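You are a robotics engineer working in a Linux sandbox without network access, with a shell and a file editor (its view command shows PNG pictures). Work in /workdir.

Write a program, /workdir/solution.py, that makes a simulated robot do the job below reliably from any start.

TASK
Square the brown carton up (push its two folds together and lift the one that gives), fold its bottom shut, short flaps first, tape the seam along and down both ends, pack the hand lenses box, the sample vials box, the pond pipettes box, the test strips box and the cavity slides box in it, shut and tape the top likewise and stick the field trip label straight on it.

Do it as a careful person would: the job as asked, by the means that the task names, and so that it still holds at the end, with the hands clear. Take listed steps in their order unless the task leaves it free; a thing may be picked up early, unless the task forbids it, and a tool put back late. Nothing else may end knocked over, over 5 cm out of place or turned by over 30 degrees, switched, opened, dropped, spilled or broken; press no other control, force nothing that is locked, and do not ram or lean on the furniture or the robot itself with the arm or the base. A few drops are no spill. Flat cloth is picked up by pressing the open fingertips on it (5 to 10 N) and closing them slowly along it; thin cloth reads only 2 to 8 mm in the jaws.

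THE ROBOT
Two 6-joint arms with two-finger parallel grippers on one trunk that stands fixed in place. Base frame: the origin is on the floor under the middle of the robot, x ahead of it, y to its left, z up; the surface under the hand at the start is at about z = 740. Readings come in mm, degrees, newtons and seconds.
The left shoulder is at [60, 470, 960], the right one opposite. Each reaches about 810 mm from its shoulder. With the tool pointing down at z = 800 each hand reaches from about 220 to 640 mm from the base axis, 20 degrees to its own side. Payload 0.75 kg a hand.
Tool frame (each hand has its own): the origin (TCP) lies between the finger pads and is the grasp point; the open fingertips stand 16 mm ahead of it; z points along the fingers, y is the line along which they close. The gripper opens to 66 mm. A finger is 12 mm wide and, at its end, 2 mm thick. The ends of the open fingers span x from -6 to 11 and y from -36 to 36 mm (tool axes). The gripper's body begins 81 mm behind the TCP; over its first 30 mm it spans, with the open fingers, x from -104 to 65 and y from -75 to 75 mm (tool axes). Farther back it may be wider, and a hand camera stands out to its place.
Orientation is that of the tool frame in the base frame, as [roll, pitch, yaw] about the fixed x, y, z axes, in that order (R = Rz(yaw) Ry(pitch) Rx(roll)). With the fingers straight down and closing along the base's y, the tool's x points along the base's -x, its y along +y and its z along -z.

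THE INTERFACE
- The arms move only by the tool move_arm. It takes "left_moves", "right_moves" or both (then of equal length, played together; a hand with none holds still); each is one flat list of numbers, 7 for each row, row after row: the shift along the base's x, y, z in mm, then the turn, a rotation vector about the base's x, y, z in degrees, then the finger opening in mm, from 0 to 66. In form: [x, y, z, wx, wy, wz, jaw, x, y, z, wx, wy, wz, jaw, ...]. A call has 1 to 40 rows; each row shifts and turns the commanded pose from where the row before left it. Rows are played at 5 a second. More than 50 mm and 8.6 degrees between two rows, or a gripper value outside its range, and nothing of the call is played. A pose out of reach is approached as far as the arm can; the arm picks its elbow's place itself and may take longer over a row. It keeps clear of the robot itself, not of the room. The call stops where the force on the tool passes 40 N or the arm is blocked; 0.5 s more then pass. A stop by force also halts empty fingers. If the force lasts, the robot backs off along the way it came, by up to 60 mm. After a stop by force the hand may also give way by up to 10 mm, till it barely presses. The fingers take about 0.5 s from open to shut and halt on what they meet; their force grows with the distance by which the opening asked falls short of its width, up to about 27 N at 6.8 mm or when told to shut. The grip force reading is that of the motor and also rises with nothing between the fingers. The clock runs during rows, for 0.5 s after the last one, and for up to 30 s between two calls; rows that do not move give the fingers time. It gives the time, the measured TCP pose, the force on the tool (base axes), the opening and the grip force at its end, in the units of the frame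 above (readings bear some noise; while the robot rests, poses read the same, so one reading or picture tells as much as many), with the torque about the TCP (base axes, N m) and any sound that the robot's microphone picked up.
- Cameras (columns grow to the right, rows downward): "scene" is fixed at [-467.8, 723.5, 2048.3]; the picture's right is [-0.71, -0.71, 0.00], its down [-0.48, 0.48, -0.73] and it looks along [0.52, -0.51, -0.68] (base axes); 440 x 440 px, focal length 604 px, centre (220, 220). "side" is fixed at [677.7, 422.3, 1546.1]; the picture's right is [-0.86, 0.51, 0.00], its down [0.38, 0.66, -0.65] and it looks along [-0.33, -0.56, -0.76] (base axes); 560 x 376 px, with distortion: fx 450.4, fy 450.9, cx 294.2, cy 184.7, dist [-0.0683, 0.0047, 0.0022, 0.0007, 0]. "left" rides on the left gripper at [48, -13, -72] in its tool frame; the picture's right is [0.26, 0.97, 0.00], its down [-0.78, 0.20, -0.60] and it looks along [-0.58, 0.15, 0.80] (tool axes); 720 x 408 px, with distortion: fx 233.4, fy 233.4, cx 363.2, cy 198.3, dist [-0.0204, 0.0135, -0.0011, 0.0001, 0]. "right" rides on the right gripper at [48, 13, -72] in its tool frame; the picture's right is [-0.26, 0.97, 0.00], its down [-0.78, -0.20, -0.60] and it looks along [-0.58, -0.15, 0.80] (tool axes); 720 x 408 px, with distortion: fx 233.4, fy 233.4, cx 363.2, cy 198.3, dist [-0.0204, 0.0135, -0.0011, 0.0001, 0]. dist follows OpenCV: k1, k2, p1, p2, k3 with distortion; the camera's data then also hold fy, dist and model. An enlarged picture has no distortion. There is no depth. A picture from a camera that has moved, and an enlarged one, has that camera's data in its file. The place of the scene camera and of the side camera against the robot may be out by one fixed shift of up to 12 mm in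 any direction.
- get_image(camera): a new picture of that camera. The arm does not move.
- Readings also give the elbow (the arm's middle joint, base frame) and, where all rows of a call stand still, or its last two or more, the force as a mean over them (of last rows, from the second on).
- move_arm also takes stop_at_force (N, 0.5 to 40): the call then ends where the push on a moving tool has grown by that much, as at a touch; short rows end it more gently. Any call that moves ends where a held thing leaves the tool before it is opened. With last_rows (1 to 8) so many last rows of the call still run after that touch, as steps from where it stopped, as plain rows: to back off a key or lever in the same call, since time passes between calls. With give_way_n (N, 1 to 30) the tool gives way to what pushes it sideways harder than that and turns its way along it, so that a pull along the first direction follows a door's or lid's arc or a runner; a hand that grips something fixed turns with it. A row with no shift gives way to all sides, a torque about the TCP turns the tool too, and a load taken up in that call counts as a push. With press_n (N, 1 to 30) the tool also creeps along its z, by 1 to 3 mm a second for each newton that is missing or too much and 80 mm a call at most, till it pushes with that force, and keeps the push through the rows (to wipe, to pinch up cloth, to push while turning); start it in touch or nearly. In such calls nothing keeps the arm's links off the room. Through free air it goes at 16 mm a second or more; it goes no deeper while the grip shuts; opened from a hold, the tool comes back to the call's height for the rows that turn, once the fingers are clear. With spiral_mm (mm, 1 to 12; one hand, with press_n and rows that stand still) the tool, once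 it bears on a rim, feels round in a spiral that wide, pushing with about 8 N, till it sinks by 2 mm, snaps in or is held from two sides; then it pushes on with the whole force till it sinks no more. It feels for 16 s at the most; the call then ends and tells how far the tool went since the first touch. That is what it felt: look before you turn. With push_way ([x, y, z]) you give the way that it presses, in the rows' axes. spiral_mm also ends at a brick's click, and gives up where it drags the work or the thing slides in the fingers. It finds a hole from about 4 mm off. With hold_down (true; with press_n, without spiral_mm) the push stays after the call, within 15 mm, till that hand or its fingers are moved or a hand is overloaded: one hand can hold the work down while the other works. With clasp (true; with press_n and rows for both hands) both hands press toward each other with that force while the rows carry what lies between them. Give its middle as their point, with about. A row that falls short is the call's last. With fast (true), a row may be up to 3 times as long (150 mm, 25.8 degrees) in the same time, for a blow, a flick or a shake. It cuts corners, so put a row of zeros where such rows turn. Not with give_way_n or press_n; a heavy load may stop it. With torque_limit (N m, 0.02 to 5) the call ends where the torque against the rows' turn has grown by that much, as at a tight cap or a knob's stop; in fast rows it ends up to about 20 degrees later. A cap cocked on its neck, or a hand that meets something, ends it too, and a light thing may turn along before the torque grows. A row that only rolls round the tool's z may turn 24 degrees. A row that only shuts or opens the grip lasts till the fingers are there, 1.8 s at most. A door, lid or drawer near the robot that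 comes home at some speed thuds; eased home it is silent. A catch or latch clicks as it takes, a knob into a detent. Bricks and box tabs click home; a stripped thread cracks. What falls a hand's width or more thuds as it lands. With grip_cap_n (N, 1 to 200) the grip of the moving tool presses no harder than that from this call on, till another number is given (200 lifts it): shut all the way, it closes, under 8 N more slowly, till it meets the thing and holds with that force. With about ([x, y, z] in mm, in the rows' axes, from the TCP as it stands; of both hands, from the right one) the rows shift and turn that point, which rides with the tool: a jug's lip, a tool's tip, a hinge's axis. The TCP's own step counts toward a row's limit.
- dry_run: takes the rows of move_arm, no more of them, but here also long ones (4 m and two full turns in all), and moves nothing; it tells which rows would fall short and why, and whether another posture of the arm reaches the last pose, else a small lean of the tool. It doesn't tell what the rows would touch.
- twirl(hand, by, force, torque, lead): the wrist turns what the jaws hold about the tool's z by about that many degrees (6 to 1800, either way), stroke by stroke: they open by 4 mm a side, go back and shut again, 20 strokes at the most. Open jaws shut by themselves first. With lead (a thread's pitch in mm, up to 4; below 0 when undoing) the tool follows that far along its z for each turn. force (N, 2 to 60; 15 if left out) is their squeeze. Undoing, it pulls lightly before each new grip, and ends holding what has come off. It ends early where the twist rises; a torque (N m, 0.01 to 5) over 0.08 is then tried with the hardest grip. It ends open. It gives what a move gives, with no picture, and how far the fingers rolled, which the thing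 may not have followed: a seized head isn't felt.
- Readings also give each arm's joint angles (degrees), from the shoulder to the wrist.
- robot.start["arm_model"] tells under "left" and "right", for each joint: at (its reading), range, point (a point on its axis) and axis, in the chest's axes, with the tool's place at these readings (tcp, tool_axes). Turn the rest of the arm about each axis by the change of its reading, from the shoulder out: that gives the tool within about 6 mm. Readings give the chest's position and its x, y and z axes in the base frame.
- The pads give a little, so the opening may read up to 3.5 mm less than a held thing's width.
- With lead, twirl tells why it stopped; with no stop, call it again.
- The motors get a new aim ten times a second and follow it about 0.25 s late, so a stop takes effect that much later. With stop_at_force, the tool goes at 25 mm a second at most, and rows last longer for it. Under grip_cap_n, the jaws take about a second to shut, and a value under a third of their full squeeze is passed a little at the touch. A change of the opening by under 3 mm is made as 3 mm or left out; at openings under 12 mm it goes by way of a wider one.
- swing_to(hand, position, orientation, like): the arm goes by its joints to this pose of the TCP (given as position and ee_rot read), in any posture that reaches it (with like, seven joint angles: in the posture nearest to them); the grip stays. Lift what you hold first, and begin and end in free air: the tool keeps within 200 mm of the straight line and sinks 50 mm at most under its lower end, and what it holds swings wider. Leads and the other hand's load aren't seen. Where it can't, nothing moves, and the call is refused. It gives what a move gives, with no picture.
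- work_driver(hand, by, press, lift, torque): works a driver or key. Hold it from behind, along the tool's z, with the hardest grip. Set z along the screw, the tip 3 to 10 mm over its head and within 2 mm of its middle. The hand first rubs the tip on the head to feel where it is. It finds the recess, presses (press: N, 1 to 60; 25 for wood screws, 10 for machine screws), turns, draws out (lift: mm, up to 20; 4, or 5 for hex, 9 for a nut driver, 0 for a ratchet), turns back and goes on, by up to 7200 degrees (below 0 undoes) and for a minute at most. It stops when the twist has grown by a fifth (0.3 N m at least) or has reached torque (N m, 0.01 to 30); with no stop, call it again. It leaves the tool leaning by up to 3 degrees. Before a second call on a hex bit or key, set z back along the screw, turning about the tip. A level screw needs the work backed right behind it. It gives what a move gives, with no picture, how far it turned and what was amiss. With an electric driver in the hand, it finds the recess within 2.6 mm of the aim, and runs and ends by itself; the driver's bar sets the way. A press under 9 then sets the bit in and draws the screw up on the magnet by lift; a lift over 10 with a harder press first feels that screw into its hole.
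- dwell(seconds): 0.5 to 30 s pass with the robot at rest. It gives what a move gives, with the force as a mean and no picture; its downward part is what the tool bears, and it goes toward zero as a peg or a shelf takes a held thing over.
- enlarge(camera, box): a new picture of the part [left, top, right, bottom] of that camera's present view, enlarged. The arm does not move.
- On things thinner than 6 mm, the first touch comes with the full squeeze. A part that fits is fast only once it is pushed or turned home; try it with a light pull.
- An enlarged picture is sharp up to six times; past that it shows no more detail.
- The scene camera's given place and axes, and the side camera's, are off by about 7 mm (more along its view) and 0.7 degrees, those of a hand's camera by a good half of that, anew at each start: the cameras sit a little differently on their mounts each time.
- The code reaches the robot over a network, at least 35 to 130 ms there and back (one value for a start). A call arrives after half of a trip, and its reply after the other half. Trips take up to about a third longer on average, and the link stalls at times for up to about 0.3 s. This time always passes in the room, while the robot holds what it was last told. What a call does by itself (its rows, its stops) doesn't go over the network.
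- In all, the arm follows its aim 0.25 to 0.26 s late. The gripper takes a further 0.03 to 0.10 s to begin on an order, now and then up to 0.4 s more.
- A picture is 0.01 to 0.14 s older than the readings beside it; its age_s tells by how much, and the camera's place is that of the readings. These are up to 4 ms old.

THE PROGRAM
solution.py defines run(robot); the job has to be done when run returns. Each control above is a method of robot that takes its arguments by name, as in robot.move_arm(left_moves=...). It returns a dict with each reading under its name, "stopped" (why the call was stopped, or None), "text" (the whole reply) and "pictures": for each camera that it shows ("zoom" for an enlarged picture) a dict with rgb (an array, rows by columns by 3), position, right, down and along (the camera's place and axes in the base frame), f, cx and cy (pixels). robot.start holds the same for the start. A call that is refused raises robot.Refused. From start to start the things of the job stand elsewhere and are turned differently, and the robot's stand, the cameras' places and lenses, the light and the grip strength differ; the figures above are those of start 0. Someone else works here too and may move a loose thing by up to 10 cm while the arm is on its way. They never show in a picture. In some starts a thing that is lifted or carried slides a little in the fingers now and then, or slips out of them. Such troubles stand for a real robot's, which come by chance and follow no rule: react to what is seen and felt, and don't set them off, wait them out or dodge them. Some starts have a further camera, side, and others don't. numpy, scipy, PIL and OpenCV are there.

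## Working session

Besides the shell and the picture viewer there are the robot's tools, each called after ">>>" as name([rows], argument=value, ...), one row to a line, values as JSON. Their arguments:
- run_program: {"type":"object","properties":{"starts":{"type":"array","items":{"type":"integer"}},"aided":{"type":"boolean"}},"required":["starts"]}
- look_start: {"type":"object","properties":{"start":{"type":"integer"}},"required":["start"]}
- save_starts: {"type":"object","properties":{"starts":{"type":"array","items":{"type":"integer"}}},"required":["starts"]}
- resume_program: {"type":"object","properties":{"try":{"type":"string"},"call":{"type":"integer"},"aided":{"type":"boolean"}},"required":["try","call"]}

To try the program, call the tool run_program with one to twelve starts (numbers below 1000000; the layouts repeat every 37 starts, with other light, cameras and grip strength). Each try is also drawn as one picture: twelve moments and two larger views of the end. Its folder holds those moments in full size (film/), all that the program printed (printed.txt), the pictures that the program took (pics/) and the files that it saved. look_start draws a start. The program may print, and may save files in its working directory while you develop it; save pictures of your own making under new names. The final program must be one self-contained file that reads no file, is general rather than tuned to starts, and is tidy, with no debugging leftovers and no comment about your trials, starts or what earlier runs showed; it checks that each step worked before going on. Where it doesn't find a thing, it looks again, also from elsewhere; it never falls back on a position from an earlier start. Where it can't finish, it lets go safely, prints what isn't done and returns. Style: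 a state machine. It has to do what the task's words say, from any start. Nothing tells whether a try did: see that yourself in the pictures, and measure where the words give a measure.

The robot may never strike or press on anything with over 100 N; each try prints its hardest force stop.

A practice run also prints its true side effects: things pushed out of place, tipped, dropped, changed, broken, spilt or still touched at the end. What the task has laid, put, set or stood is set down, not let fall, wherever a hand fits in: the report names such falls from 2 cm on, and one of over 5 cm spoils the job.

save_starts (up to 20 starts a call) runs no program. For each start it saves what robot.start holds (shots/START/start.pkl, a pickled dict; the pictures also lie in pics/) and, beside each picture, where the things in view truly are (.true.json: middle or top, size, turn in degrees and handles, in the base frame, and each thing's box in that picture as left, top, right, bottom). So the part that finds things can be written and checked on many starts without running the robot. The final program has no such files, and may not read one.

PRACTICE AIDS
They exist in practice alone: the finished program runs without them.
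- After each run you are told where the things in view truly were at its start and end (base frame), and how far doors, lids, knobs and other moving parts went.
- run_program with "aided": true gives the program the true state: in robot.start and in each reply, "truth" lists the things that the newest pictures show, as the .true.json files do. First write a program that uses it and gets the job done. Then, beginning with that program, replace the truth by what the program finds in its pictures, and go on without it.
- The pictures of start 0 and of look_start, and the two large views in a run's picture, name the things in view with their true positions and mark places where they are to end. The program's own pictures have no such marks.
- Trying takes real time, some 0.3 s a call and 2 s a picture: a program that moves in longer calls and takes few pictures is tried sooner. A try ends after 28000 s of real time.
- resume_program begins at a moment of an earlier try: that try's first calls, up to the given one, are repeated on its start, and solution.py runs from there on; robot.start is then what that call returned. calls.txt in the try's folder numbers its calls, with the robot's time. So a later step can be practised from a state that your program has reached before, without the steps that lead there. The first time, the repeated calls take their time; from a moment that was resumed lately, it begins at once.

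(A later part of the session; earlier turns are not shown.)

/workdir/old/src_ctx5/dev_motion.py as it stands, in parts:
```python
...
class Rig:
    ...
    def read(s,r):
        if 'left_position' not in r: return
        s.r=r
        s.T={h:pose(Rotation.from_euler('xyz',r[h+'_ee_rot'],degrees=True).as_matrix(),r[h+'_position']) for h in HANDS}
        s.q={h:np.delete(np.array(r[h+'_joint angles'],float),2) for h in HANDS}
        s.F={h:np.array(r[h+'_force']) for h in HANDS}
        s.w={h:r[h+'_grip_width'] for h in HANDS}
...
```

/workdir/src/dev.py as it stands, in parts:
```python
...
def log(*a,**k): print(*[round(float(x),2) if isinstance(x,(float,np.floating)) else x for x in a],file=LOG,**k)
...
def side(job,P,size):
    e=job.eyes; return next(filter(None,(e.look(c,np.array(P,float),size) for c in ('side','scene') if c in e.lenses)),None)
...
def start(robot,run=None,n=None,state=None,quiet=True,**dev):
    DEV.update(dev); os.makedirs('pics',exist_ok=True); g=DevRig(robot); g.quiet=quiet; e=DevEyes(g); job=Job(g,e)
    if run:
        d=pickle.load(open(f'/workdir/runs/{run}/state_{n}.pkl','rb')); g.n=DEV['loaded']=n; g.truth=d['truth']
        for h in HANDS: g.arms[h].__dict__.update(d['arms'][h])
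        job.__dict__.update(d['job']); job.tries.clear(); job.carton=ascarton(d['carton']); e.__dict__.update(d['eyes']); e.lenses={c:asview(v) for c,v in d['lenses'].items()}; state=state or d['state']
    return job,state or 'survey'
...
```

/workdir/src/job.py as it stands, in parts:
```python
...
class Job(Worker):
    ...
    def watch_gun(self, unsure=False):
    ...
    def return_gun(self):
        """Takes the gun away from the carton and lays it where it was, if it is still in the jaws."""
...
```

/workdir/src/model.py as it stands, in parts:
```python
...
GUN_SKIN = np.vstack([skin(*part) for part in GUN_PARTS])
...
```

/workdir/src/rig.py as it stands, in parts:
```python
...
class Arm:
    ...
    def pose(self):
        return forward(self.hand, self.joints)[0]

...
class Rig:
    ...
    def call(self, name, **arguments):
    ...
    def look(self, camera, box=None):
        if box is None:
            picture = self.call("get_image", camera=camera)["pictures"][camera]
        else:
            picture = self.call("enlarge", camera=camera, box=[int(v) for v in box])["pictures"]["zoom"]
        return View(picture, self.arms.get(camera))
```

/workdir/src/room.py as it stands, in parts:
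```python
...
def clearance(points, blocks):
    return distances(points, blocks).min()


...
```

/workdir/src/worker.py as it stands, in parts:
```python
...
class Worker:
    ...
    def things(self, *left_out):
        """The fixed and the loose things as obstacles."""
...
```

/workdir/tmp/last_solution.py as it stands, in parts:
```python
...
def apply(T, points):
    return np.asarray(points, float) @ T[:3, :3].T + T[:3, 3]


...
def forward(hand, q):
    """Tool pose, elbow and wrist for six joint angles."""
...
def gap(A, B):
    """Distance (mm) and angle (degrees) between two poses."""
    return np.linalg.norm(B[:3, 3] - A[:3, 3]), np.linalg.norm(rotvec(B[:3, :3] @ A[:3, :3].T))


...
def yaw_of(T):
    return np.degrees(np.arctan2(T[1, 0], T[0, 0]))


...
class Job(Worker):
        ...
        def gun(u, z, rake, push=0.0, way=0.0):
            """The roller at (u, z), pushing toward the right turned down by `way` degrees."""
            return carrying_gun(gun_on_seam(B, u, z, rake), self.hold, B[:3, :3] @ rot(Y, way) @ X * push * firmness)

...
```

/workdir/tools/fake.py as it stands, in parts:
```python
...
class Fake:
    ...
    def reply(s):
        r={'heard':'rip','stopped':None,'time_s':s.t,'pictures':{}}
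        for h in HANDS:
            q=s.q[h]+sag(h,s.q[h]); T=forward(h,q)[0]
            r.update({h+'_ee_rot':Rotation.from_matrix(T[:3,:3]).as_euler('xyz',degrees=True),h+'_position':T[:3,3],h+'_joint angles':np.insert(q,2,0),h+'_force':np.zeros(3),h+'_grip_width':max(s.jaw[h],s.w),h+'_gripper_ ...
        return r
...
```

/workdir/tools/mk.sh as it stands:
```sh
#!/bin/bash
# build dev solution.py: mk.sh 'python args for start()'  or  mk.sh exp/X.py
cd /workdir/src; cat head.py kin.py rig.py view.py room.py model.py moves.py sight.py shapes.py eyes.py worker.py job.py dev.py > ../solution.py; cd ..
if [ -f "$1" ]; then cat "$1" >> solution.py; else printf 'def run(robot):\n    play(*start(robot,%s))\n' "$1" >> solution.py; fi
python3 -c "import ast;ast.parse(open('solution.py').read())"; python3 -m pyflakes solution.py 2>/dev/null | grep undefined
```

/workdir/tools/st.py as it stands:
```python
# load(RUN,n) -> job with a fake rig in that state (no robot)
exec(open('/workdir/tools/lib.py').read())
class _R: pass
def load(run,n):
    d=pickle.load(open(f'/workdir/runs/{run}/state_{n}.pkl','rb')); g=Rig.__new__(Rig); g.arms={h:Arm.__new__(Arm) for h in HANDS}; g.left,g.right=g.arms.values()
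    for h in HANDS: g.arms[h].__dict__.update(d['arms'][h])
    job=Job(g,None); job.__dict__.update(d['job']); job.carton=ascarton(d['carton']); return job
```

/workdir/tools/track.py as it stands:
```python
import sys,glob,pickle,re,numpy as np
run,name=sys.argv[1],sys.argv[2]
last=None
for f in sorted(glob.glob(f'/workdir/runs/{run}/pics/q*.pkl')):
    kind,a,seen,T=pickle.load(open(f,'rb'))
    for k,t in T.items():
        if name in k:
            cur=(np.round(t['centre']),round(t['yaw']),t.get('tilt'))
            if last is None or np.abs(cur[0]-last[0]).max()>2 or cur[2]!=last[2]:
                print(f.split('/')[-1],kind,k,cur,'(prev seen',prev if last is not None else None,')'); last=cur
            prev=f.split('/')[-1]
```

```bash
cd /workdir && cat > tools/la.sh <<'E'
#!/bin/bash
# la.sh RUN [a b]: whole compact log
awk -v a=${2:-0} -v b=${3:-99999} '/^==/{n=$3} n>=a && n<=b' /workdir/runs/$1/log.txt | sed 's/np.float64//g; s/  */ /g; s/\[ /[/g; s/(the readings are.*//; s/ \[0 0 0 0\]//g; s/LRscsi//' | cut -c1-${W:-150}
E
chmod +x tools/la.sh; tools/la.sh 122_start1; tools/mk.sh "'119_start6',217,halt=2,peek=1,stop='turn_upright'"; grep "^==" runs/119_start6/log.txt | sed -n 8,16p; grep "^== fetch_gun" runs/116_start35/log.txt runs/119_start10/log.txt
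```

```text
== clear_site 38 t0
 pond pipette #42 Lscsi 97 0.95 d0.7 [402.3 151.3 754. 15.2] | err [1.7 -1. 0. -0.5] 
 pick pond pipettes [-1. 2. -2.2]
 held #48 L 61 0.98 d1.2 [1.1 0.4 3.9 0. 0. 0. ] | true [2.4 -0.2 4.7] 1
 put pond pipettes [-1.5 1.7 -1. ]
 pond pipette #56 Lscsi 130 0.98 d0.8 [323.1 351.4 754. 155.9] | err [0.6 -0.2 0. 0.2] 
 red tape gun #60 Rscsi 297 0.95 d0.9 [419. -416.4 769. 11.3] | err [-0.4 0.3 0. 0.6] 
 red tape gun #70 Rscsi 270 0.95 d1.0 [418.4 -463.4 769. 12.9] | err [-0.7 0.4 0. 0.2] 
 cavity slide #77 Lscsi 78 0.96 d0.9 [579.5 237.4 751. -179.5] | err [0.5 -0.2 0. -0.2] 
== drag_carton 78 t126
 C #83  360 0.90 d0.7 ly [386.4 -121.8 -65.4 2. ] | err [1. 0.3 0.2 0. ] 
 C #91 Rscsi 316 0.95 d0.8 ly [353.5 -190.9 -88. 2. ] | err [2.4 -0. 0.2 0. ] 
== open_carton 91 t0
 C #97  376 0.90 d0.7 ly [352.8 -191.1 -87.9 2. ] | err [1.8 -0.2 0.3 0. ] 
 span 349.11 349.15 8.39 2.13 3.39
 C #115  458 0.88 d0.8 ly [353.5 -137.2 -88.9 78.6] | err [0.8 -0.8 0.1 1.9] 
== stand_bottom_up 115 t0
 C #121  454 0.89 d0.8 ly [353.7 -134.4 -89. 76.2] | err [0.8 1.9 -0.1 -0.5] 
 C #133  429 0.87 d0.7 bo [311.8 -156.4 -92.1 86. ] [1 1 -1 1] | err [0.9 -0.6 0.7 -2.8] [1 0 0 0] 
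== brace_carton 133 t0
 C #138  368 0.87 d0.7 bo [314.4 -158.1 -92.7 88.6] [-1 3 -3 4] | err [3.6 -2.3 0.1 -0.2] 
 C #148  318 0.82 d0.6 bo [318.3 -160.8 -88.7 82.5] [-1 2 22 3] | err [2.7 -2.4 0.8 -0.8] [-1 0 25 0] 
== fold_short_flaps 148 t0
== fold_near_flap 186 t0
== fold_far_flap 199 t0
== check_flaps 213 t319
== fetch_gun 217 t0
== tape_left_wall 239 t0
== tape_seam 269 t0
== tape_right_wall 277 t401
== put_gun_back 297 t433
== take_stock 299 t0
runs/116_start35/log.txt:== fetch_gun 343 t0
runs/116_start35/log.txt:== fetch_gun 844 t0
runs/116_start35/log.txt:== fetch_gun 973 t0
runs/116_start35/log.txt:== fetch_gun 1129 t0
runs/116_start35/log.txt:== fetch_gun 1280 t0
runs/119_start10/log.txt:== fetch_gun 234 t0
runs/119_start10/log.txt:== fetch_gun 294 t0
runs/119_start10/log.txt:== fetch_gun 354 t0
runs/119_start10/log.txt:== fetch_gun 414 t0
runs/119_start10/log.txt:== fetch_gun 474 t0
runs/119_start10/log.txt:== fetch_gun 534 t0
```

>>> resume_program(try="119_start6", call=217, aided=true)

```text
start 6: the program ran to its end; ended at 563 s after 210 calls; force stops 0; side effects: pond box front bottom is still touched; picture: runs/123_start6/film.png
truly, at the start (base frame, mm): brown carton middle [358.0, -195.0, 743.0], turned -96.0 degrees; hand lenses box middle [368.0, 31.0, 756.0], turned 90.0 degrees; brown carton inside top [319.0, -191.0, 815.0], turned -96.0 degrees; sample vials box middle [491.0, 51.0, 757.0], turned 72.0 degrees; pond pipettes box middle [417.0, 201.0, 754.0], turned 137.0 degrees; test strips box middle [288.0, 131.0, 753.0], turned 90.0 degrees; cavity slides box middle [293.0, 253.0, 751.0], turned -77.0 degrees; field trip label middle [598.0, -88.0, 815.0], turned -112.0 degrees; brown carton left wall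 middle [362.0, -160.0, 750.0], turned to 2.0 degrees (shut 90.0, open 0.0); brown carton left top flap middle [439.0, -169.0, 750.0], turned to 0.0 degrees (shut 90.0, open 0.0); brown carton left bottom flap middle [285.0, -152.0, 750.0], turned to 0.0 degrees (shut 90.0, open 0.0); brown carton front top flap middle [439.0, -204.0, 743.0], turned to 0.0 degrees (shut 90.0, open 0.0); brown carton front bottom flap middle [277.0, -186.0, 743.0], turned to 0.0 degrees (shut 90.0, open 0.0); brown carton back wall middle [342.0, -334.0, 752.0], turned to 178.0 degrees (shut 90.0, open 0.0); brown carton back top flap middle [423.0, -344.0, 752.0], turned to 0.0 degrees (shut 90.0, open 0.0); brown carton back bottom flap middle [262.0, -325.0, 752.0], turned to 0.0 degrees (shut 90.0, open 0.0)
truly, at the end (base frame, mm): brown carton middle [257.0, -155.0, 858.0], turned -89.0 degrees; hand lenses box middle [351.0, 353.0, 756.0], turned 159.0 degrees; brown carton inside top [329.0, -153.0, 898.0], turned -89.0 degrees; sample vials box middle [513.0, 355.0, 757.0], turned 166.0 degrees; pond pipettes box middle [417.0, 201.0, 754.0], turned 137.0 degrees; test strips box middle [513.0, 233.0, 753.0], turned 153.0 degrees; cavity slides box middle [293.0, 253.0, 751.0], turned -77.0 degrees; field trip label middle [598.0, -88.0, 815.0], turned -112.0 degrees; brown carton front bottom flap middle [293.0, -154.0, 903.0], turned to 90.3 degrees (shut 90.0, open 0.0); brown carton back bottom flap middle [365.0, -158.0, 904.0], turned to 90.1 degrees (shut 90.0, open 0.0); brown carton left bottom flap middle [326.0, -85.0, 900.0], turned to 90.0 degrees (shut 90.0, open 0.0); brown carton right bottom flap middle [332.0, -228.0, 900.0], turned to 90.0 degrees (shut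 90.0, open 0.0); brown carton back wall middle [401.0, -158.0, 858.0], turned to 92.5 degrees (shut 90.0, open 0.0); brown carton left wall middle [326.0, -50.0, 858.0], turned to 87.5 degrees (shut 90.0, open 0.0); brown carton right wall middle [331.0, -263.0, 858.0], turned to 87.5 degrees (shut 90.0, open 0.0); brown carton front top flap middle [256.0, -155.0, 777.0], turned to -1.4 degrees (shut 90.0, open 0.0)
truly, parts that move: brown carton left wall turns from 90 (shut) to 0 (open) degrees: 2 at the start, 2 to 135 on the way, 87.5 at the end; brown carton left top flap turns from 90 (shut) to 0 (open) degrees: 0 at the start, 0 to 0 on the way, 0 at the end; brown carton left bottom flap turns from 90 (shut) to 0 (open) degrees: 0 at the start, 0 to 105.3 on the way, 90 at the end; brown carton front top flap turns from 90 (shut) to 0 (open) degrees: 0 at the start, -1.4 to 3.2 on the way, -1.4 at the end; brown carton front bottom flap turns from 90 (shut) to 0 (open) degrees: 0 at the start, -4.7 to 90.4 on the way, 90.3 at the end; brown carton back wall turns from 90 (shut) to 0 (open) degrees: 178 at the start, 45 to 178 on the way, 92.5 at the end; brown carton back top flap turns from 90 (shut) to 0 (open) degrees: 0 at the start, -1.4 to 6 on the way, 2.2 at the end; brown carton back bottom flap turns from 90 (shut) to 0 (open) degrees: 0 at the start, -7 to 90.2 on the way, 90.1 at the end
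put_gun_back: a move fell short: stopped in row 11 (right hand): the held thing left the tool; the commanded pose is now the measured one
fetch_gun: the gun is not to be seen
fetch_gun: the gun is not to be seen
```

```bash
cd /workdir && tools/la.sh 123_start6 | grep -v "miss\|heard=rip" | head -30; grep -n "left the tool" runs/119_start6/log.txt | cut -c1-200; cat > tmp/s3.py <<'E'
exec(open('/workdir/tools/st.py').read())
import sys
job=load(sys.argv[1],int(sys.argv[2])); print(job.hang, job.gun[:3,3],yaw_of(job.gun), job.rig.right.pose[:3,3], job.rig.right.joints)
class R(Exception): pass
def play(tracks,**k):
    for h,t in tracks.items():
        last=job.rig.arms[h].sent
        for i,q in enumerate(t):
            T=forward(h,q+job.rig.arms[h].offsets)[0]; G=T@job.hold
            print(i+1,T[:3,3],'gunx',G[:3,0].round(2)*10,'gunz',G[:3,2].round(2)*10,'d',np.round(gap(forward(h,last)[0],forward(h,q)[0])),round(clearance(apply(G,GUN_SKIN),job.things('gun')))); last=q
        job.rig.arms[h].sent=q
    raise R
job.rig.play=play
try: job.return_gun()
except R: pass
E
python3 tmp/s3.py 123_start6 $(grep "^== put_gun_back" runs/123_start6/log.txt | cut -d' ' -f3)
```

```text
== fetch_gun 217 t0
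 red tape gun #222  321 0.88 d0.9 [400.1 -616.2 769. -6.3] | err [0.5 -0.6 0. 0.2] 
 hang #234  404 0.74 d0.6 [23.2 -0.2 0.5 6.4 5.8] | true [22.1 -0.5] roller err [-0.4 0.5 1.1]
 hang #239  406 0.74 d0.5 [23.3 -0.2 0.6 6.6 6.4] | true [22.2 0.1] roller err [-0.3 -1.1 1.5]
== tape_left_wall 239 t0
 hang #244 Rscsi 354 0.71 d0.7 [26.6 -0.5 0.4 10.1 3.4] | true [26.4 -0.5] roller err [-0.6 -1. -0.1]
 C #248  390 0.86 d0.8 bo [321.7 -156.5 -89.8 87.8] [90 90 90 90] | err [-0.2 -0.1 -0.3 0.3] [90 89 90 90] 
 hang #265 Rscsi 350 0.70 d0.7 [26.1 0.4 0.4 11.7 3. ] | true [26.1 -0.1] roller err [-0.8 1. -0.2]
 C #269  338 0.80 d0.8 bo [319.2 -155.2 -89.9 87.9] [90 90 90 90] | err [-0.5 0.7 0. 0.5] [90 90 90 90] 
 roller -93.55 3.23 13.34
== tape_seam 269 t0
== tape_right_wall 277 t399
 hang #282  438 0.80 d0.5 [25.6 5. 0.2 11. 4.6] | true [24.9 5.6] roller err [-0.7 -2.1 -0.4]
 C #285 Lscsi 257 0.60 d1.0 bo [323. -157.9 -90. 87.8] [90 90 90 90] | err [0.7 -2. -0.1 0.4] [90 90 90 90] 
294 t426 l p[323.2 -34.4 875.3] e[7.1 5.9 -5.7] F[-3. 7. 1.] w0.0 r p[307.6 -397.7 1069.5] e[0.2 -8.4 -4.8] F[1. -6. -8.] w22.8 heard=snap
== put_gun_back 297 t432
298 t435 r p[483.3 -644.4 1053.7] e[-0.7 -0.8 -4.2] F[-1. 1. -1.] w0.0 stopped in row 11 (right hand): the held thing left the tool; the commanded pos
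!! TROUBLE put_gun_back 298 a move fell short: stopped in row 11 (right hand): the held thing left the tool; the commanded pose is now the measured on
 PEEK 299 Bb=90 Bw=93 Fb=90 Ft=0 Lb=90 Lt=0 Lw=87 Rb=90
== take_stock 299 t0
 C #307 scsi 232 0.85 d1.3 bo [327.5 -156.5 -88.5 87.9] [85 84 91 81] | err [2.8 0.5 0.4 0.5] [90 90 90 90] 
 C #313  479 0.80 d0.8 bo [324.2 -158.2 -89.7 88.9] [87 91 92 83] | err [-0.6 -1.3 -0.6 1.5] [90 90 90 90] 
 hand lenses #318 Lscsi 89 0.84 d0.8 [353.9 350.6 756. 158.1] | err [-0.4 -0.2 0. -0.4] 
 sample vials #321 Lscsi 107 0.93 d1.0 [517. 351.3 757. 166. ] | err [0.8 -0.1 0. 0.5] 
 pond pipette #324 Lscsi 90 0.95 d0.8 [417.9 198.4 754. 136.7] | err [-0.9 0.1 0. 0.2] 
 test strips #327 Lscsi 62 0.94 d1.0 [515.7 229.3 753. 152.7] | err [0.6 -0.1 0. 0.3] 
 cavity slide #330 Lscsi 76 1.00 d0.9 [293.8 251.5 751. -77. ] | err [-1.6 0.2 0. 0.5] 
== hold_flaps 330 t0
 C #334 Lscsi 258 0.82 d1.2 bo [326.1 -156.7 -88.9 88. ] [87 91 92 83] | err [1.4 0.2 0.1 0.6] [90 90 90 90] 
== check_flaps 335 t474
117:298 t437 r p[ 477.9 -644.5 1051.9] e[-0.4 -1.4 -4.1] F[-0. -0. -1.] w0.0 stopped in row 11 (right hand): the held thing left the tool; the commanded pose is now the measured one heard=thud
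118:!! TROUBLE put_gun_back 298 a move fell short: stopped in row 11 (right hand): the held thing left the tool; the commanded pose is now the measured one
[25.6  5.   0.2 11.   4.6] [ 400.1 -616.2  769. ] -6.348958921982305 [ 310.5 -391.9 1161.5] [  4.4 -34.5 107.2  17.4  79.6   9.7]
1 [ 337.9 -400.8 1164.6] gunx [ 0.5  3.6 -9.3] gunz [10.  -0.   0.6] d [29.  3.] 40
2 [ 361.1 -414.8 1155.3] gunx [ 0.9  3.4 -9.4] gunz [10.  -0.1  0.9] d [29.  2.] 52
3 [ 383.5 -431.6 1147.5] gunx [ 1.3  3.2 -9.4] gunz [ 9.9 -0.2  1.3] d [30.  3.] 73
4 [ 404.4 -451.  1139. ] gunx [ 1.7  2.9 -9.4] gunz [ 9.9 -0.3  1.7] d [30.  3.] 88
5 [ 423.5 -472.9 1129.8] gunx [ 2.   2.6 -9.4] gunz [ 9.8 -0.4  2. ] d [31.  3.] 107
6 [ 440.5 -497.1 1119.7] gunx [ 2.4  2.2 -9.5] gunz [ 9.7 -0.5  2.3] d [32.  3.] 124
7 [ 455.1 -523.5 1108.9] gunx [ 2.7  1.8 -9.5] gunz [ 9.6 -0.6  2.6] d [33.  3.] 114
8 [ 467.1 -551.8 1097.3] gunx [ 3.   1.3 -9.5] gunz [ 9.5 -0.8  2.9] d [33.  3.] 104
9 [ 476.2 -581.7 1084.9] gunx [ 3.2  0.8 -9.4] gunz [ 9.5 -0.9  3.1] d [34.  3.] 93
10 [ 482.3 -613.  1071.9] gunx [ 3.4  0.2 -9.4] gunz [ 9.4 -1.   3.3] d [35.  4.] 83
11 [ 485.2 -645.3 1058.1] gunx [ 3.4 -0.4 -9.4] gunz [ 9.3 -1.1  3.5] d [36.  4.] 72
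```

```bash
cd /workdir && grep -n "left the tool" runs/*/log.txt | grep -v TROUBLE | sed 's/  */ /g; s/; the commanded.*now the measured one//; s/the held thing left the tool//' | cut -c1-170; cat > exp/slow.py <<'E'
def run(robot):
    job,state=start(robot,'123_start6',297,quiet=False)
    g=job.rig; old=g.drive
    def drive(tracks,hold=0,**k):
        t=tracks['right']; last=g.right.goal_joints; fine=[]
        for q in t: fine+=list(np.linspace(last,q,4)[1:]); last=q
        for i in range(0,len(fine),3): old({'right':fine[i:i+3]},**k)
    g.drive=drive
    try: job.return_gun()
    except Trouble as t: log(t)
    g.drive=old
    for _ in range(2):
        g.call('dwell',seconds=1)
    side(job,(440,-620,760),500); job.eyes.look('right'); log(job.eyes.T().get('red tape gun'))
E
tools/mk.sh exp/slow.py
```

```text
runs/061_start8/log.txt:15:108 t176 r p[ 425.5 -249.6 975.7] e[30.5 -2. 61. ] F[-2. 0. 0.] w0.0 stopped in row 15 (right hand): 
runs/074_start8/log.txt:192:667 t952 l p[282. 60.5 823.3] e[-5.6 -5.5 -9.4] F[ 2. -2. 1.] w30.8 stopped in row 5 (left hand): 
runs/086_start8/log.txt:35:493 t812 r p[ 288.6 -381.4 1087.9] e[-1.7 -0.4 -0.1] F[-0. -0. -2.] w0.0 stopped in row 10 (right hand): 
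runs/094_start20/log.txt:126:433 t617 r p[269.8 81.1 843.6] e[-68.9 256.9 -66.9] F[3. 7. 2.] w29.3 stopped in row 1 (right hand): 
runs/096_start11/log.txt:4:511 t663 l p[287.1 311. 835.4] e[0.4 1. 0.9] F[-0. 0. -0.] w4.5 stopped in row 5 (left hand): 
runs/096_start11/log.txt:18:540 t681 l p[290.6 310.4 830. ] e[ 3.3 -1.8 -4.5] F[ 1. -1. 1.] w5.2 stopped in row 5 (left hand): 
runs/098_start30/log.txt:93:351 t507 r p[269.2 78.8 828.5] e[-1.2 -0.9 -6. ] F[ 6. 12. 1.] w17.0 stopped in row 5 (right hand): 
runs/106_start16/log.txt:15:476 t546 r p[ 487.8 -544.9 886.7] e[ 36.8 5.3 113.7] F[-3. 1. -1.] w0.0 stopped in row 15 (right hand): 
runs/108_start13/log.txt:197:573 t812 l p[442. 312.9 832.8] e[-0.7 1.3 4.3] F[-0. 0. -1.] w0.0 stopped in row 5 (left hand): 
runs/108_start13/log.txt:223:644 t901 l p[484.4 388.4 828.8] e[ 2.5 -1.2 4.3] F[ 0. -1. 0.] w0.0 stopped in row 5 (left hand): 
runs/108_start24/log.txt:206:503 t745 l p[269.5 76.9 823.2] e[-0.9 1.9 8.7] F[-1. 1. 0.] w33.2 stopped in row 3 (left hand): 
runs/108_start27/log.txt:18:46 t70 l p[253.5 44.7 832.7] e[ 0.7 -0.4 -1.8] F[-2. 4. -0.] w26.9 stopped in row 6 (left hand): 
runs/108_start42/log.txt:155:444 t601 r p[260.9 72.9 825.7] e[-5.2 -4. -8.8] F[ 3. 12. 1.] w30.4 stopped in row 5 (right hand): 
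runs/116_start31/log.txt:140:401 t576 l p[398.6 158.2 835.1] e[128.2 73.2 -1.4] F[-1. -0. -1.] w32.1 stopped in row 4 (left hand): 
runs/119_start6/log.txt:117:298 t437 r p[ 477.9 -644.5 1051.9] e[-0.4 -1.4 -4.1] F[-0. -0. -1.] w0.0 stopped in row 11 (right hand):  heard=thud
runs/119_start7/log.txt:18:47 t80 l p[220.4 75.4 827.5] e[-1.8 2.4 -2. ] F[ 2. -1. -1.] w0.0 stopped in row 6 (left hand): 
runs/119_start7/log.txt:215:630 t874 l p[519.4 191.2 833.2] e[-1. 1.7 -3.3] F[1. 0. 0.] w19.1 stopped in row 6 (left hand): 
runs/123_start6/log.txt:59:298 t435 r p[ 483.3 -644.4 1053.7] e[-0.7 -0.8 -4.2] F[-1. 1. -1.] w0.0 stopped in row 11 (right hand):  heard=thud
```

>>> resume_program(try="123_start6", call=297, aided=true)

```text
start 6: the program ran to its end; ended at 491 s after 48 calls; force stops 0; side effects: none; picture: runs/124_start6/film.png
truly, at the start (base frame, mm): brown carton middle [358.0, -195.0, 743.0], turned -96.0 degrees; hand lenses box middle [368.0, 31.0, 756.0], turned 90.0 degrees; brown carton inside top [319.0, -191.0, 815.0], turned -96.0 degrees; sample vials box middle [491.0, 51.0, 757.0], turned 72.0 degrees; pond pipettes box middle [417.0, 201.0, 754.0], turned 137.0 degrees; test strips box middle [288.0, 131.0, 753.0], turned 90.0 degrees; cavity slides box middle [293.0, 253.0, 751.0], turned -77.0 degrees; field trip label middle [598.0, -88.0, 815.0], turned -112.0 degrees; brown carton left wall middle [362.0, -160.0, 750.0], turned to 2.0 degrees (shut 90.0, open 0.0); brown carton left top flap middle [439.0, -169.0, 750.0], turned to 0.0 degrees (shut 90.0, open 0.0); brown carton left bottom flap middle [285.0, -152.0, 750.0], turned to 0.0 degrees (shut 90.0, open 0.0); brown carton front top flap middle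 [439.0, -204.0, 743.0], turned to 0.0 degrees (shut 90.0, open 0.0); brown carton front bottom flap middle [277.0, -186.0, 743.0], turned to 0.0 degrees (shut 90.0, open 0.0); brown carton back wall middle [342.0, -334.0, 752.0], turned to 178.0 degrees (shut 90.0, open 0.0); brown carton back top flap middle [423.0, -344.0, 752.0], turned to 0.0 degrees (shut 90.0, open 0.0); brown carton back bottom flap middle [262.0, -325.0, 752.0], turned to 0.0 degrees (shut 90.0, open 0.0)
truly, at the end (base frame, mm): brown carton middle [250.0, -156.0, 858.0], turned -88.0 degrees; hand lenses box middle [351.0, 353.0, 756.0], turned 159.0 degrees; brown carton inside top [322.0, -154.0, 898.0], turned -88.0 degrees; sample vials box middle [513.0, 355.0, 757.0], turned 166.0 degrees; pond pipettes box middle [417.0, 201.0, 754.0], turned 137.0 degrees; test strips box middle [513.0, 233.0, 753.0], turned 153.0 degrees; cavity slides box middle [293.0, 253.0, 751.0], turned -77.0 degrees; field trip label middle [598.0, -88.0, 815.0], turned -112.0 degrees; brown carton left bottom flap middle [319.0, -86.0, 900.0], turned to 89.9 degrees (shut 90.0, open 0.0); brown carton left wall middle [319.0, -50.0, 858.0], turned to 87.3 degrees (shut 90.0, open 0.0); red tape gun middle [403.0, -614.0, 769.0], turned -7.0 degrees; brown carton front bottom flap middle [286.0, -155.0, 904.0], turned to 90.2 degrees (shut 90.0, open 0.0); brown carton back bottom flap middle [358.0, -159.0, 904.0], turned to 89.6 degrees (shut 90.0, open 0.0); brown carton left top flap middle [319.0, -50.0, 781.0], turned to 0.0 degrees (shut 90.0, open 0.0); brown carton back wall middle [394.0, -158.0, 858.0], turned to 92.7 degrees (shut 90.0, open 0.0); brown carton right bottom flap middle [325.0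, -228.0, 900.0], turned to 89.9 degrees (shut 90.0, open 0.0)
truly, parts that move: brown carton left wall turns from 90 (shut) to 0 (open) degrees: 2 at the start, 2 to 87.5 on the way, 87.3 at the end; brown carton left top flap turns from 90 (shut) to 0 (open) degrees: 0 at the start, 0 to 0 on the way, 0 at the end; brown carton left bottom flap turns from 90 (shut) to 0 (open) degrees: 0 at the start, 0 to 90 on the way, 89.9 at the end; brown carton front top flap turns from 90 (shut) to 0 (open) degrees: 0 at the start, 0 to 1.8 on the way, 0.8 at the end; brown carton front bottom flap turns from 90 (shut) to 0 (open) degrees: 0 at the start, 0 to 90.3 on the way, 90.2 at the end; brown carton back wall turns from 90 (shut) to 0 (open) degrees: 178 at the start, 92.5 to 178 on the way, 92.7 at the end; brown carton back top flap turns from 90 (shut) to 0 (open) degrees: 0 at the start, 0 to 0.2 on the way, 0.2 at the end; brown carton back bottom flap turns from 90 (shut) to 0 (open) degrees: 0 at the start, 0 to 90.3 on the way, 89.6 at the end
```

```bash
cd /workdir && cat > exp/slow.py <<'E'
def run(robot):
    job,state=start(robot,'123_start6',297,quiet=False)
    g=job.rig; old=g.drive
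    def drive(tracks,hold=0,**k):
        g.drive=old; t=tracks['right']
        old({'right':t[:6]}); job.watch_gun(); old({'right':t[6:9]}); job.watch_gun(); old({'right':t[9:]}); job.watch_gun()
    g.drive=drive
    try: job.return_gun()
    except Trouble as t: log(t)
    g.drive=old
    side(job,(440,-620,760),500); job.eyes.look('right'); log(job.eyes.T().get('red tape gun'))
E
tools/mk.sh exp/slow.py; tools/la.sh 124_start6 | head -16
```

```text
298 t433 r p[335.6 -402.7 1156.7] e[1.2 -1.5 -6.6] F[-2. 0. -3.] w22.4 
299 t434 r p[358.6 -416.4 1149.4] e[0.5 -1.4 -6.9] F[-1. 1. -1.] w22.4 
300 t436 r p[381.4 -433.4 1140. ] e[0.6 -1.9 -8.4] F[-0. 1. -1.] w22.1 
301 t437 r p[401.8 -451.6 1131.6] e[0. -0.9 -8.3] F[-2. 0. -1.] w21.8 
302 t438 r p[420.1 -473.6 1122.4] e[-1. -1.3 -8. ] F[-1. 1. 0.] w21.8 
303 t439 r p[436.5 -496.6 1111. ] e[-1.8 -0.3 -9.2] F[-2. 0. -1.] w21.8 
304 t440 r p[452.4 -523.7 1099.3] e[-0.6 -1.2 -9.9] F[-1. 0. -1.] w21.8 
305 t442 r p[464. -552.2 1088.7] e[-1.3 -1.6 -8.7] F[-0. 0. 1.] w21.8 
306 t443 r p[473. -581.8 1075.6] e[-1.6 -1.4 -9.4] F[-2. 0. -1.] w21.8 
307 t444 r p[480.2 -612. 1063.7] e[-0.7 -0.5 -8.1] F[0. 0. -1.] w21.8 
308 t445 r p[481.9 -643.5 1049.9] e[-2.1 0.2 -8. ] F[-1. 1. 0.] w21.8 
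309 t447 r p[482.8 -643. 1035.3] e[-1.3 0.7 -8.6] F[0. 1. 1.] w21.8 
310 t448 r p[482.5 -644.4 1022.8] e[-1.5 -0.8 -7. ] F[0. 0. 1.] w21.8 
311 t449 r p[483.1 -643.8 1008. ] e[-0.9 -0.1 -7.8] F[1. 0. 1.] w21.8 
312 t450 r p[483. -643.4 994.3] e[-1. 0.2 -7.5] F[-1. 0. -1.] w21.8 
313 t452 r p[482.8 -643.8 984.7] e[-1.2 -0.1 -7.1] F[-0. 0. 1.] w21.8 
```

>>> resume_program(try="123_start6", call=297, aided=true)

```text
start 6: the program ran to its end; ended at 450 s after 22 calls; force stops 0; side effects: none; picture: runs/125_start6/film.png
truly, at the start (base frame, mm): brown carton middle [358.0, -195.0, 743.0], turned -96.0 degrees; hand lenses box middle [368.0, 31.0, 756.0], turned 90.0 degrees; brown carton inside top [319.0, -191.0, 815.0], turned -96.0 degrees; sample vials box middle [491.0, 51.0, 757.0], turned 72.0 degrees; pond pipettes box middle [417.0, 201.0, 754.0], turned 137.0 degrees; test strips box middle [288.0, 131.0, 753.0], turned 90.0 degrees; cavity slides box middle [293.0, 253.0, 751.0], turned -77.0 degrees; field trip label middle [598.0, -88.0, 815.0], turned -112.0 degrees; brown carton left wall middle [362.0, -160.0, 750.0], turned to 2.0 degrees (shut 90.0, open 0.0); brown carton left top flap middle [439.0, -169.0, 750.0], turned to 0.0 degrees (shut 90.0, open 0.0); brown carton left bottom flap middle [285.0, -152.0, 750.0], turned to 0.0 degrees (shut 90.0, open 0.0); brown carton front top flap middle [439.0, -204.0, 743.0], turned to 0.0 degrees (shut 90.0, open 0.0); brown carton front bottom flap middle [277.0, -186.0, 743.0], turned to 0.0 degrees (shut 90.0, open 0.0); brown carton back wall middle [342.0, -334.0, 752.0], turned to 178.0 degrees (shut 90.0, open 0.0); brown carton back top flap middle [423.0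, -344.0, 752.0], turned to 0.0 degrees (shut 90.0, open 0.0); brown carton back bottom flap middle [262.0, -325.0, 752.0], turned to 0.0 degrees (shut 90.0, open 0.0)
truly, at the end (base frame, mm): brown carton middle [250.0, -156.0, 858.0], turned -88.0 degrees; hand lenses box middle [351.0, 353.0, 756.0], turned 159.0 degrees; brown carton inside top [322.0, -154.0, 898.0], turned -88.0 degrees; sample vials box middle [513.0, 355.0, 757.0], turned 166.0 degrees; pond pipettes box middle [417.0, 201.0, 754.0], turned 137.0 degrees; test strips box middle [513.0, 233.0, 753.0], turned 153.0 degrees; cavity slides box middle [293.0, 253.0, 751.0], turned -77.0 degrees; field trip label middle [598.0, -88.0, 815.0], turned -112.0 degrees; brown carton left bottom flap middle [319.0, -86.0, 900.0], turned to 89.9 degrees (shut 90.0, open 0.0); brown carton left wall middle [319.0, -50.0, 858.0], turned to 87.3 degrees (shut 90.0, open 0.0); red tape gun middle [404.0, -614.0, 769.0], turned -6.0 degrees; brown carton front bottom flap middle [286.0, -155.0, 904.0], turned to 90.2 degrees (shut 90.0, open 0.0); brown carton left top flap middle [319.0, -50.0, 781.0], turned to 0.0 degrees (shut 90.0, open 0.0); brown carton back bottom flap middle [358.0, -159.0, 904.0], turned to 89.6 degrees (shut 90.0, open 0.0); brown carton back wall middle [394.0, -158.0, 858.0], turned to 92.7 degrees (shut 90.0, open 0.0); brown carton right bottom flap middle [325.0, -228.0, 900.0], turned to 89.9 degrees (shut 90.0, open 0.0)
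truly, parts that move: brown carton left wall turns from 90 (shut) to 0 (open) degrees: 2 at the start, 2 to 87.3 on the way, 87.3 at the end; brown carton left top flap turns from 90 (shut) to 0 (open) degrees: 0 at the start, 0 to 0 on the way, 0 at the end; brown carton left bottom flap turns from 90 (shut) to 0 (open) degrees: 0 at the start, 0 to 89.9 on the way, 89.9 at the end; brown carton front top flap turns from 90 (shut) to 0 (open) degrees: 0 at the start, 0 to 0 on the way, 0 at the end; brown carton front bottom flap turns from 90 (shut) to 0 (open) degrees: 0 at the start, 0 to 90.2 on the way, 90.2 at the end; brown carton back wall turns from 90 (shut) to 0 (open) degrees: 178 at the start, 92.7 to 178 on the way, 92.7 at the end; brown carton back top flap turns from 90 (shut) to 0 (open) degrees: 0 at the start, 0 to 0 on the way, 0 at the end; brown carton back bottom flap turns from 90 (shut) to 0 (open) degrees: 0 at the start, 0 to 89.6 on the way, 89.6 at the end
```

```bash
cd /workdir && tools/la.sh 125_start6 | head -8; cat > exp/slow.py <<'E'
def run(robot):
    job,state=start(robot,'123_start6',297,quiet=False)
    g=job.rig
    try: job.return_gun()
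    except Trouble as t: log(t); log(g.reply['text'])
    side(job,(440,-620,760),500); job.eyes.look('right'); job.eyes.look('scene'); log(job.eyes.T().get('red tape gun'))
E
tools/mk.sh exp/slow.py
```

```text
298 t434 r p[438.2 -499.4 1110.8] e[-0.1 -3. -9.4] F[-0. 0. 1.] w21.8 
 hang #302  409 0.75 d0.5 [28. -1.9 0.1 9.2 6.1] | true [27.1 -2. ] roller err [-0.9 0.1 0.6]
303 t436 r p[472.4 -583.6 1074.9] e[-2.2 -3.2 -10.1] F[-1. -1. -1.] w21.8 
 hang #307  422 0.78 d0.5 [29.4 -1.7 0.3 9. 7.2] | true [28.1 -1.2] roller err [-0.1 -1.4 -0.2]
308 t438 r p[480.6 -644.3 1047.7] e[-3.5 -0.7 -10.1] F[-2. 1. -1.] w21.8 
 hang #312  377 0.73 d0.5 [29.9 -0.7 0.3 10.2 6.8] | true [29. -1.3] roller err [-1.2 1.9 2.2]
313 t440 r p[482.1 -644.2 993.6] e[-2.2 -0.5 -7.5] F[-1. 1. -1.] w21.8 
314 t446 r p[314.9 -624.9 774.9] e[-0.5 -0. -3.1] F[-4. 2. 4.] w21.8 
```

>>> resume_program(try="123_start6", call=297, aided=true)

```text
start 6: the program ran to its end; ended at 446 s after 8 calls; force stops 0; side effects: none; picture: runs/126_start6/film.png
truly, at the start (base frame, mm): brown carton middle [358.0, -195.0, 743.0], turned -96.0 degrees; hand lenses box middle [368.0, 31.0, 756.0], turned 90.0 degrees; brown carton inside top [319.0, -191.0, 815.0], turned -96.0 degrees; sample vials box middle [491.0, 51.0, 757.0], turned 72.0 degrees; pond pipettes box middle [417.0, 201.0, 754.0], turned 137.0 degrees; test strips box middle [288.0, 131.0, 753.0], turned 90.0 degrees; cavity slides box middle [293.0, 253.0, 751.0], turned -77.0 degrees; field trip label middle [598.0, -88.0, 815.0], turned -112.0 degrees; brown carton left wall middle [362.0, -160.0, 750.0], turned to 2.0 degrees (shut 90.0, open 0.0); brown carton left top flap middle [439.0, -169.0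, 750.0], turned to 0.0 degrees (shut 90.0, open 0.0); brown carton left bottom flap middle [285.0, -152.0, 750.0], turned to 0.0 degrees (shut 90.0, open 0.0); brown carton front top flap middle [439.0, -204.0, 743.0], turned to 0.0 degrees (shut 90.0, open 0.0); brown carton front bottom flap middle [277.0, -186.0, 743.0], turned to 0.0 degrees (shut 90.0, open 0.0); brown carton back wall middle [342.0, -334.0, 752.0], turned to 178.0 degrees (shut 90.0, open 0.0); brown carton back top flap middle [423.0, -344.0, 752.0], turned to 0.0 degrees (shut 90.0, open 0.0); brown carton back bottom flap middle [262.0, -325.0, 752.0], turned to 0.0 degrees (shut 90.0, open 0.0)
truly, at the end (base frame, mm): brown carton middle [250.0, -156.0, 858.0], turned -88.0 degrees; hand lenses box middle [351.0, 353.0, 756.0], turned 159.0 degrees; brown carton inside top [322.0, -154.0, 898.0], turned -88.0 degrees; sample vials box middle [513.0, 355.0, 757.0], turned 166.0 degrees; pond pipettes box middle [417.0, 201.0, 754.0], turned 137.0 degrees; test strips box middle [513.0, 233.0, 753.0], turned 153.0 degrees; cavity slides box middle [293.0, 253.0, 751.0], turned -77.0 degrees; field trip label middle [598.0, -88.0, 815.0], turned -112.0 degrees; brown carton left bottom flap middle [319.0, -86.0, 900.0], turned to 89.9 degrees (shut 90.0, open 0.0); brown carton left wall middle [319.0, -50.0, 858.0], turned to 87.3 degrees (shut 90.0, open 0.0); brown carton front bottom flap middle [286.0, -155.0, 904.0], turned to 90.2 degrees (shut 90.0, open 0.0); red tape gun middle [404.0, -613.0, 769.0], turned -6.0 degrees; brown carton left top flap middle [319.0, -50.0, 781.0], turned to 0.0 degrees (shut 90.0, open 0.0); brown carton back bottom flap middle [358.0, -159.0,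 904.0], turned to 89.6 degrees (shut 90.0, open 0.0); brown carton back wall middle [394.0, -158.0, 858.0], turned to 92.7 degrees (shut 90.0, open 0.0); brown carton right bottom flap middle [325.0, -228.0, 900.0], turned to 89.9 degrees (shut 90.0, open 0.0)
truly, parts that move: brown carton left wall turns from 90 (shut) to 0 (open) degrees: 2 at the start, 2 to 87.3 on the way, 87.3 at the end; brown carton left top flap turns from 90 (shut) to 0 (open) degrees: 0 at the start, 0 to 0 on the way, 0 at the end; brown carton left bottom flap turns from 90 (shut) to 0 (open) degrees: 0 at the start, 0 to 89.9 on the way, 89.9 at the end; brown carton front top flap turns from 90 (shut) to 0 (open) degrees: 0 at the start, 0 to 0 on the way, 0 at the end; brown carton front bottom flap turns from 90 (shut) to 0 (open) degrees: 0 at the start, 0 to 90.2 on the way, 90.2 at the end; brown carton back wall turns from 90 (shut) to 0 (open) degrees: 178 at the start, 92.7 to 178 on the way, 92.7 at the end; brown carton back top flap turns from 90 (shut) to 0 (open) degrees: 0 at the start, 0 to 0 on the way, 0 at the end; brown carton back bottom flap turns from 90 (shut) to 0 (open) degrees: 0 at the start, 0 to 89.6 on the way, 89.6 at the end
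```

```bash
cd /workdir && python3 tools/track.py 123_start6 gun | tail -2; python3 tools/track.py 119_start6 gun | tail -2;  python3 tools/track.py 106_start16 gun | tail -2; grep -n "red tape gun #" runs/123_start6/log.txt | sed -n 2,6p | cut -c1-150; sed -n 1,128p src/shapes.py
```

```text
q0282_99.pkl hang red tape gun (array([ 321., -350., 1009.]), 88, 90) (prev seen q0269_86.pkl )
q0307_119.pkl carton red tape gun (array([ 480., -418.,  790.]), -82, 89) (prev seen q0285_109.pkl )
q0282_443.pkl hang red tape gun (array([ 320., -351., 1008.]), 88, 89) (prev seen q0269_430.pkl )
q0306_463.pkl carton red tape gun (array([ 543., -439.,  767.]), -81, 176) (prev seen q0285_453.pkl )
q0464_79.pkl hang red tape gun (array([ 452., -535.,  980.]), 11, 82) (prev seen q0459_66.pkl )
q0469_92.pkl hang red tape gun (array([ 447., -537.,  979.]), 9, 85) (prev seen q0464_79.pkl )
76:   red tape gun #343 LRscsi 16 0.11 d2.8 NONE | true [ 480.4 -418.3  790. ] -81.51 89
78:   red tape gun #348 scsiLRscsi 93 0.16 d1.6 NONE | true [ 480.4 -418.3  790. ] -81.51 89
80:   red tape gun #353 scsiLRscsi 131 0.16 d1.3 NONE
82:   red tape gun #358 scsiLRscsi 178 0.15 d1.1 NONE
84:   red tape gun #362 RscsiRscsi 178 0.15 d1.1 NONE


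HERE = np.eye(4)


def level(x, y, yaw, z):
    return pose(rot(Z, yaw), (x, y, z))


def disc(middle, radius, thickness):
    half = radius * vec(np.cos(np.pi / 12), np.sin(np.pi / 12), 0) + Z * thickness / 2
    return [block(pose(rot(Z, a), middle), -half, half) for a in range(0, 180, 30)]


def box_looks(name):
    """The coloured part of a box and its white stripe."""
    half = BOXES[name] / 2
    return [block(HERE, -half * (1, 0.56, 1), half)], [block(HERE, -half, half * (1, -0.56, 1))]


def panel_blocks(carton):
    return [block(*panel) for panel in carton.panels().values()]


GUN_HANDLE = [block(HERE, (-152, -30, -11), (-21, -6, 11)), block(HERE, (-152, -26, -15), (-21, -10, 15))]
GUN_PLATE = [block(HERE, (-37, -40, -30), (130, 29, -24)), block(HERE, (-37, -30, -25), (-19, -6, -13))]
GUN_HUB, GUN_ROLL = disc((38, 9, 25.5), 37, 1), disc((38, 9, 0), 54, 48)
LABEL_WHITE = [block(HERE, -LABEL_HALF, LABEL_HALF - 13 * Y)]
FEEDER_TOP = [block(HERE, (-60, -15, -1), (-36, 92, 1)), block(HERE, (36, -15, -1), (60, 92, 1)),
              block(HERE, (-60, 54, -1), (60, 92, 1))]
MAT_TOP = [block(HERE, (-150, -200, -0.5), (150, 200, 0.5))]
GUN_LEVEL, LABEL_LEVEL = TABLE + 29.0, TABLE + 75.5


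def fit_level(views, looks, T, spread=(20, 20, 15, 1.0), reach=14.0, hiding=()):
    """Fits a thing that lies level near T. Its looks list a paint, blocks and hiding blocks for each part."""
    def shape(numbers):
        at = level(*numbers)
        return [(name, moved(own, at), moved(others, at) + list(hiding)) for name, own, others in looks]

    fit = Fit(views, shape, (*T[:2, 3], yaw_of(T), T[2, 3]), spread, reach, 5.0)
    fit.pose = level(*fit.numbers[:3], T[2, 3])
    return fit


def stripe_shows(views, name, T, hiding):
    """How well the pictures bear out the white stripe on the top of a box at T, and the coloured sides under it."""
    half, along = BOXES[name] / 2, np.linspace(-0.9, 0.9, 9)
    stripe = [(x, -0.78, 1) for x in along]
    sides = [(x, y, 0.7) for x in along for y in (-1, 1)] + [(x, -0.8, z) for x in (-1, 1) for z in (0, 0.3, 0.6)]
    hiding, score = [block(T, 0.5 - half, half - 0.5), *hiding], 0.0
    for colour, points, counts in ((name, stripe, -1), ("stripe", stripe, 1), (name, sides, 1)):
        share, weight = cover(views, colour, apply(T, half * points), hiding)
        score += np.sum(weight * (counts * (share - 0.5) - 0.5))
    return score


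def fit_box(views, name, T, hiding, trust=0.0):
    """Fits a box near T, either way round; trust favours the way that T has."""
    fits = [fit_level(views, [(name, *box_looks(name))], T @ pose(rot(Z, turn)), hiding=hiding) for turn in (0, 180)]
    scores = [stripe_shows(views, name, fit.pose, hiding) + 20 * fit.share for fit in fits]
    DEV["stripe"] = scores, fits  # dev
    return fits[int(scores[1] > scores[0] + trust)]


def search_box(views, name, low, high, taken=()):
    size = BOXES[name]
    own = [block(HERE, -size * (0.5, 0.42, 0.5), size * (0.5, 0.42, 0.5))]
    at, _ = search(views, [(name, TABLE + size[2] - 6, own, 1.0)], np.arange(0, 180, 10), low, high, taken=taken)
    return level(*at, TABLE + size[2] / 2)


GUN_LOOKS = [("red", GUN_HANDLE + GUN_HUB, GUN_ROLL)]
LABEL_LOOKS = [("white", LABEL_WHITE, [])]


def search_gun(views, low, high):
    parts = [("red", GUN_LEVEL + 8, GUN_HANDLE, 1.0), ("red", GUN_LEVEL + 26, disc((38, 9, 0), 37, 1), 1.0)]
    return level(*search(views, parts, np.arange(-180, 180, 5), low, high, cell=6.0)[0], GUN_LEVEL)


def search_label(views, low, high):
    parts = [("white", LABEL_LEVEL, LABEL_WHITE, 1.0), ("dark", LABEL_LEVEL, FEEDER_TOP, 1.5)]
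    return level(*search(views, parts, np.arange(-160, -19, 7), low, high)[0], LABEL_LEVEL)


def fit_carton(views, guess, reach=20.0, hiding=(), spread=(20, 20, 10), opening=0.0, flaps=(0, 0, 0, 0)):
    """Fits the carton's place and, as far as they are given a spread, its opening and its upper flaps."""
    spreads = np.array([*spread, opening, *flaps], float)
    free = spreads > 0
    every = np.array([guess.x, guess.y, guess.yaw, guess.opening, *guess.flaps[guess.end]])

    def carton(numbers):
        every[free] = numbers
        return guess.but(**dict(zip(("x", "y", "yaw", "opening"), every))).with_flaps(every[4:])

    fit = Fit(views, lambda numbers: [("card", panel_blocks(carton(numbers)), list(hiding))], every[free], spreads[free], reach)
    fit.carton = carton(fit.numbers)
    return fit


def search_carton(views, guess, low, high, yaws):
    height = guess.pose[2, 3]
    corners = guess.but(x=0, y=0, yaw=0).corners()
    half = np.ptp(corners, axis=0) / 2 if guess.stance == "lying" else vec(LONG, SHORT, WALL) / 2 + CARD
    at, _ = search(views, [("card", height, [block(HERE, -half, half)], 1.0)], yaws, low, high, cell=8.0)
    return guess.but(**dict(zip(("x", "y", "yaw"), at)))


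def likeliest_flaps(views, guess):
    """The carton with each upper flap at the angle at which its outline shows best."""
    def showing(carton, side):
        blocks = dict(zip(carton.panels(), panel_blocks(carton)))
        flap, score = list(blocks).index((side, carton.end)), 0.0
        for view in views:
            part, _, points, out = outline(view, list(blocks.values()), [], 7.0)
            if np.sum(part == flap) > 2:
                _, found, covered, _ = find_edges(view, "card", points[part == flap], out[part == flap], 7.0)
                score += found.sum() - 0.7 * np.sum(~found & ~covered)
        return score

    for k in (0, 2, 1, 3):
        angles = guess.flaps[guess.end]
        tried = [guess.with_flaps(np.where(np.arange(4) == k, a, angles)) for a in [angles[k], *range(-70, 91, 10)]]
        scores = [showing(carton, SIDES[k]) for carton in tried]
        if max(scores) > scores[0] + 8:
            guess = tried[int(np.argmax(scores))]
    return guess
```

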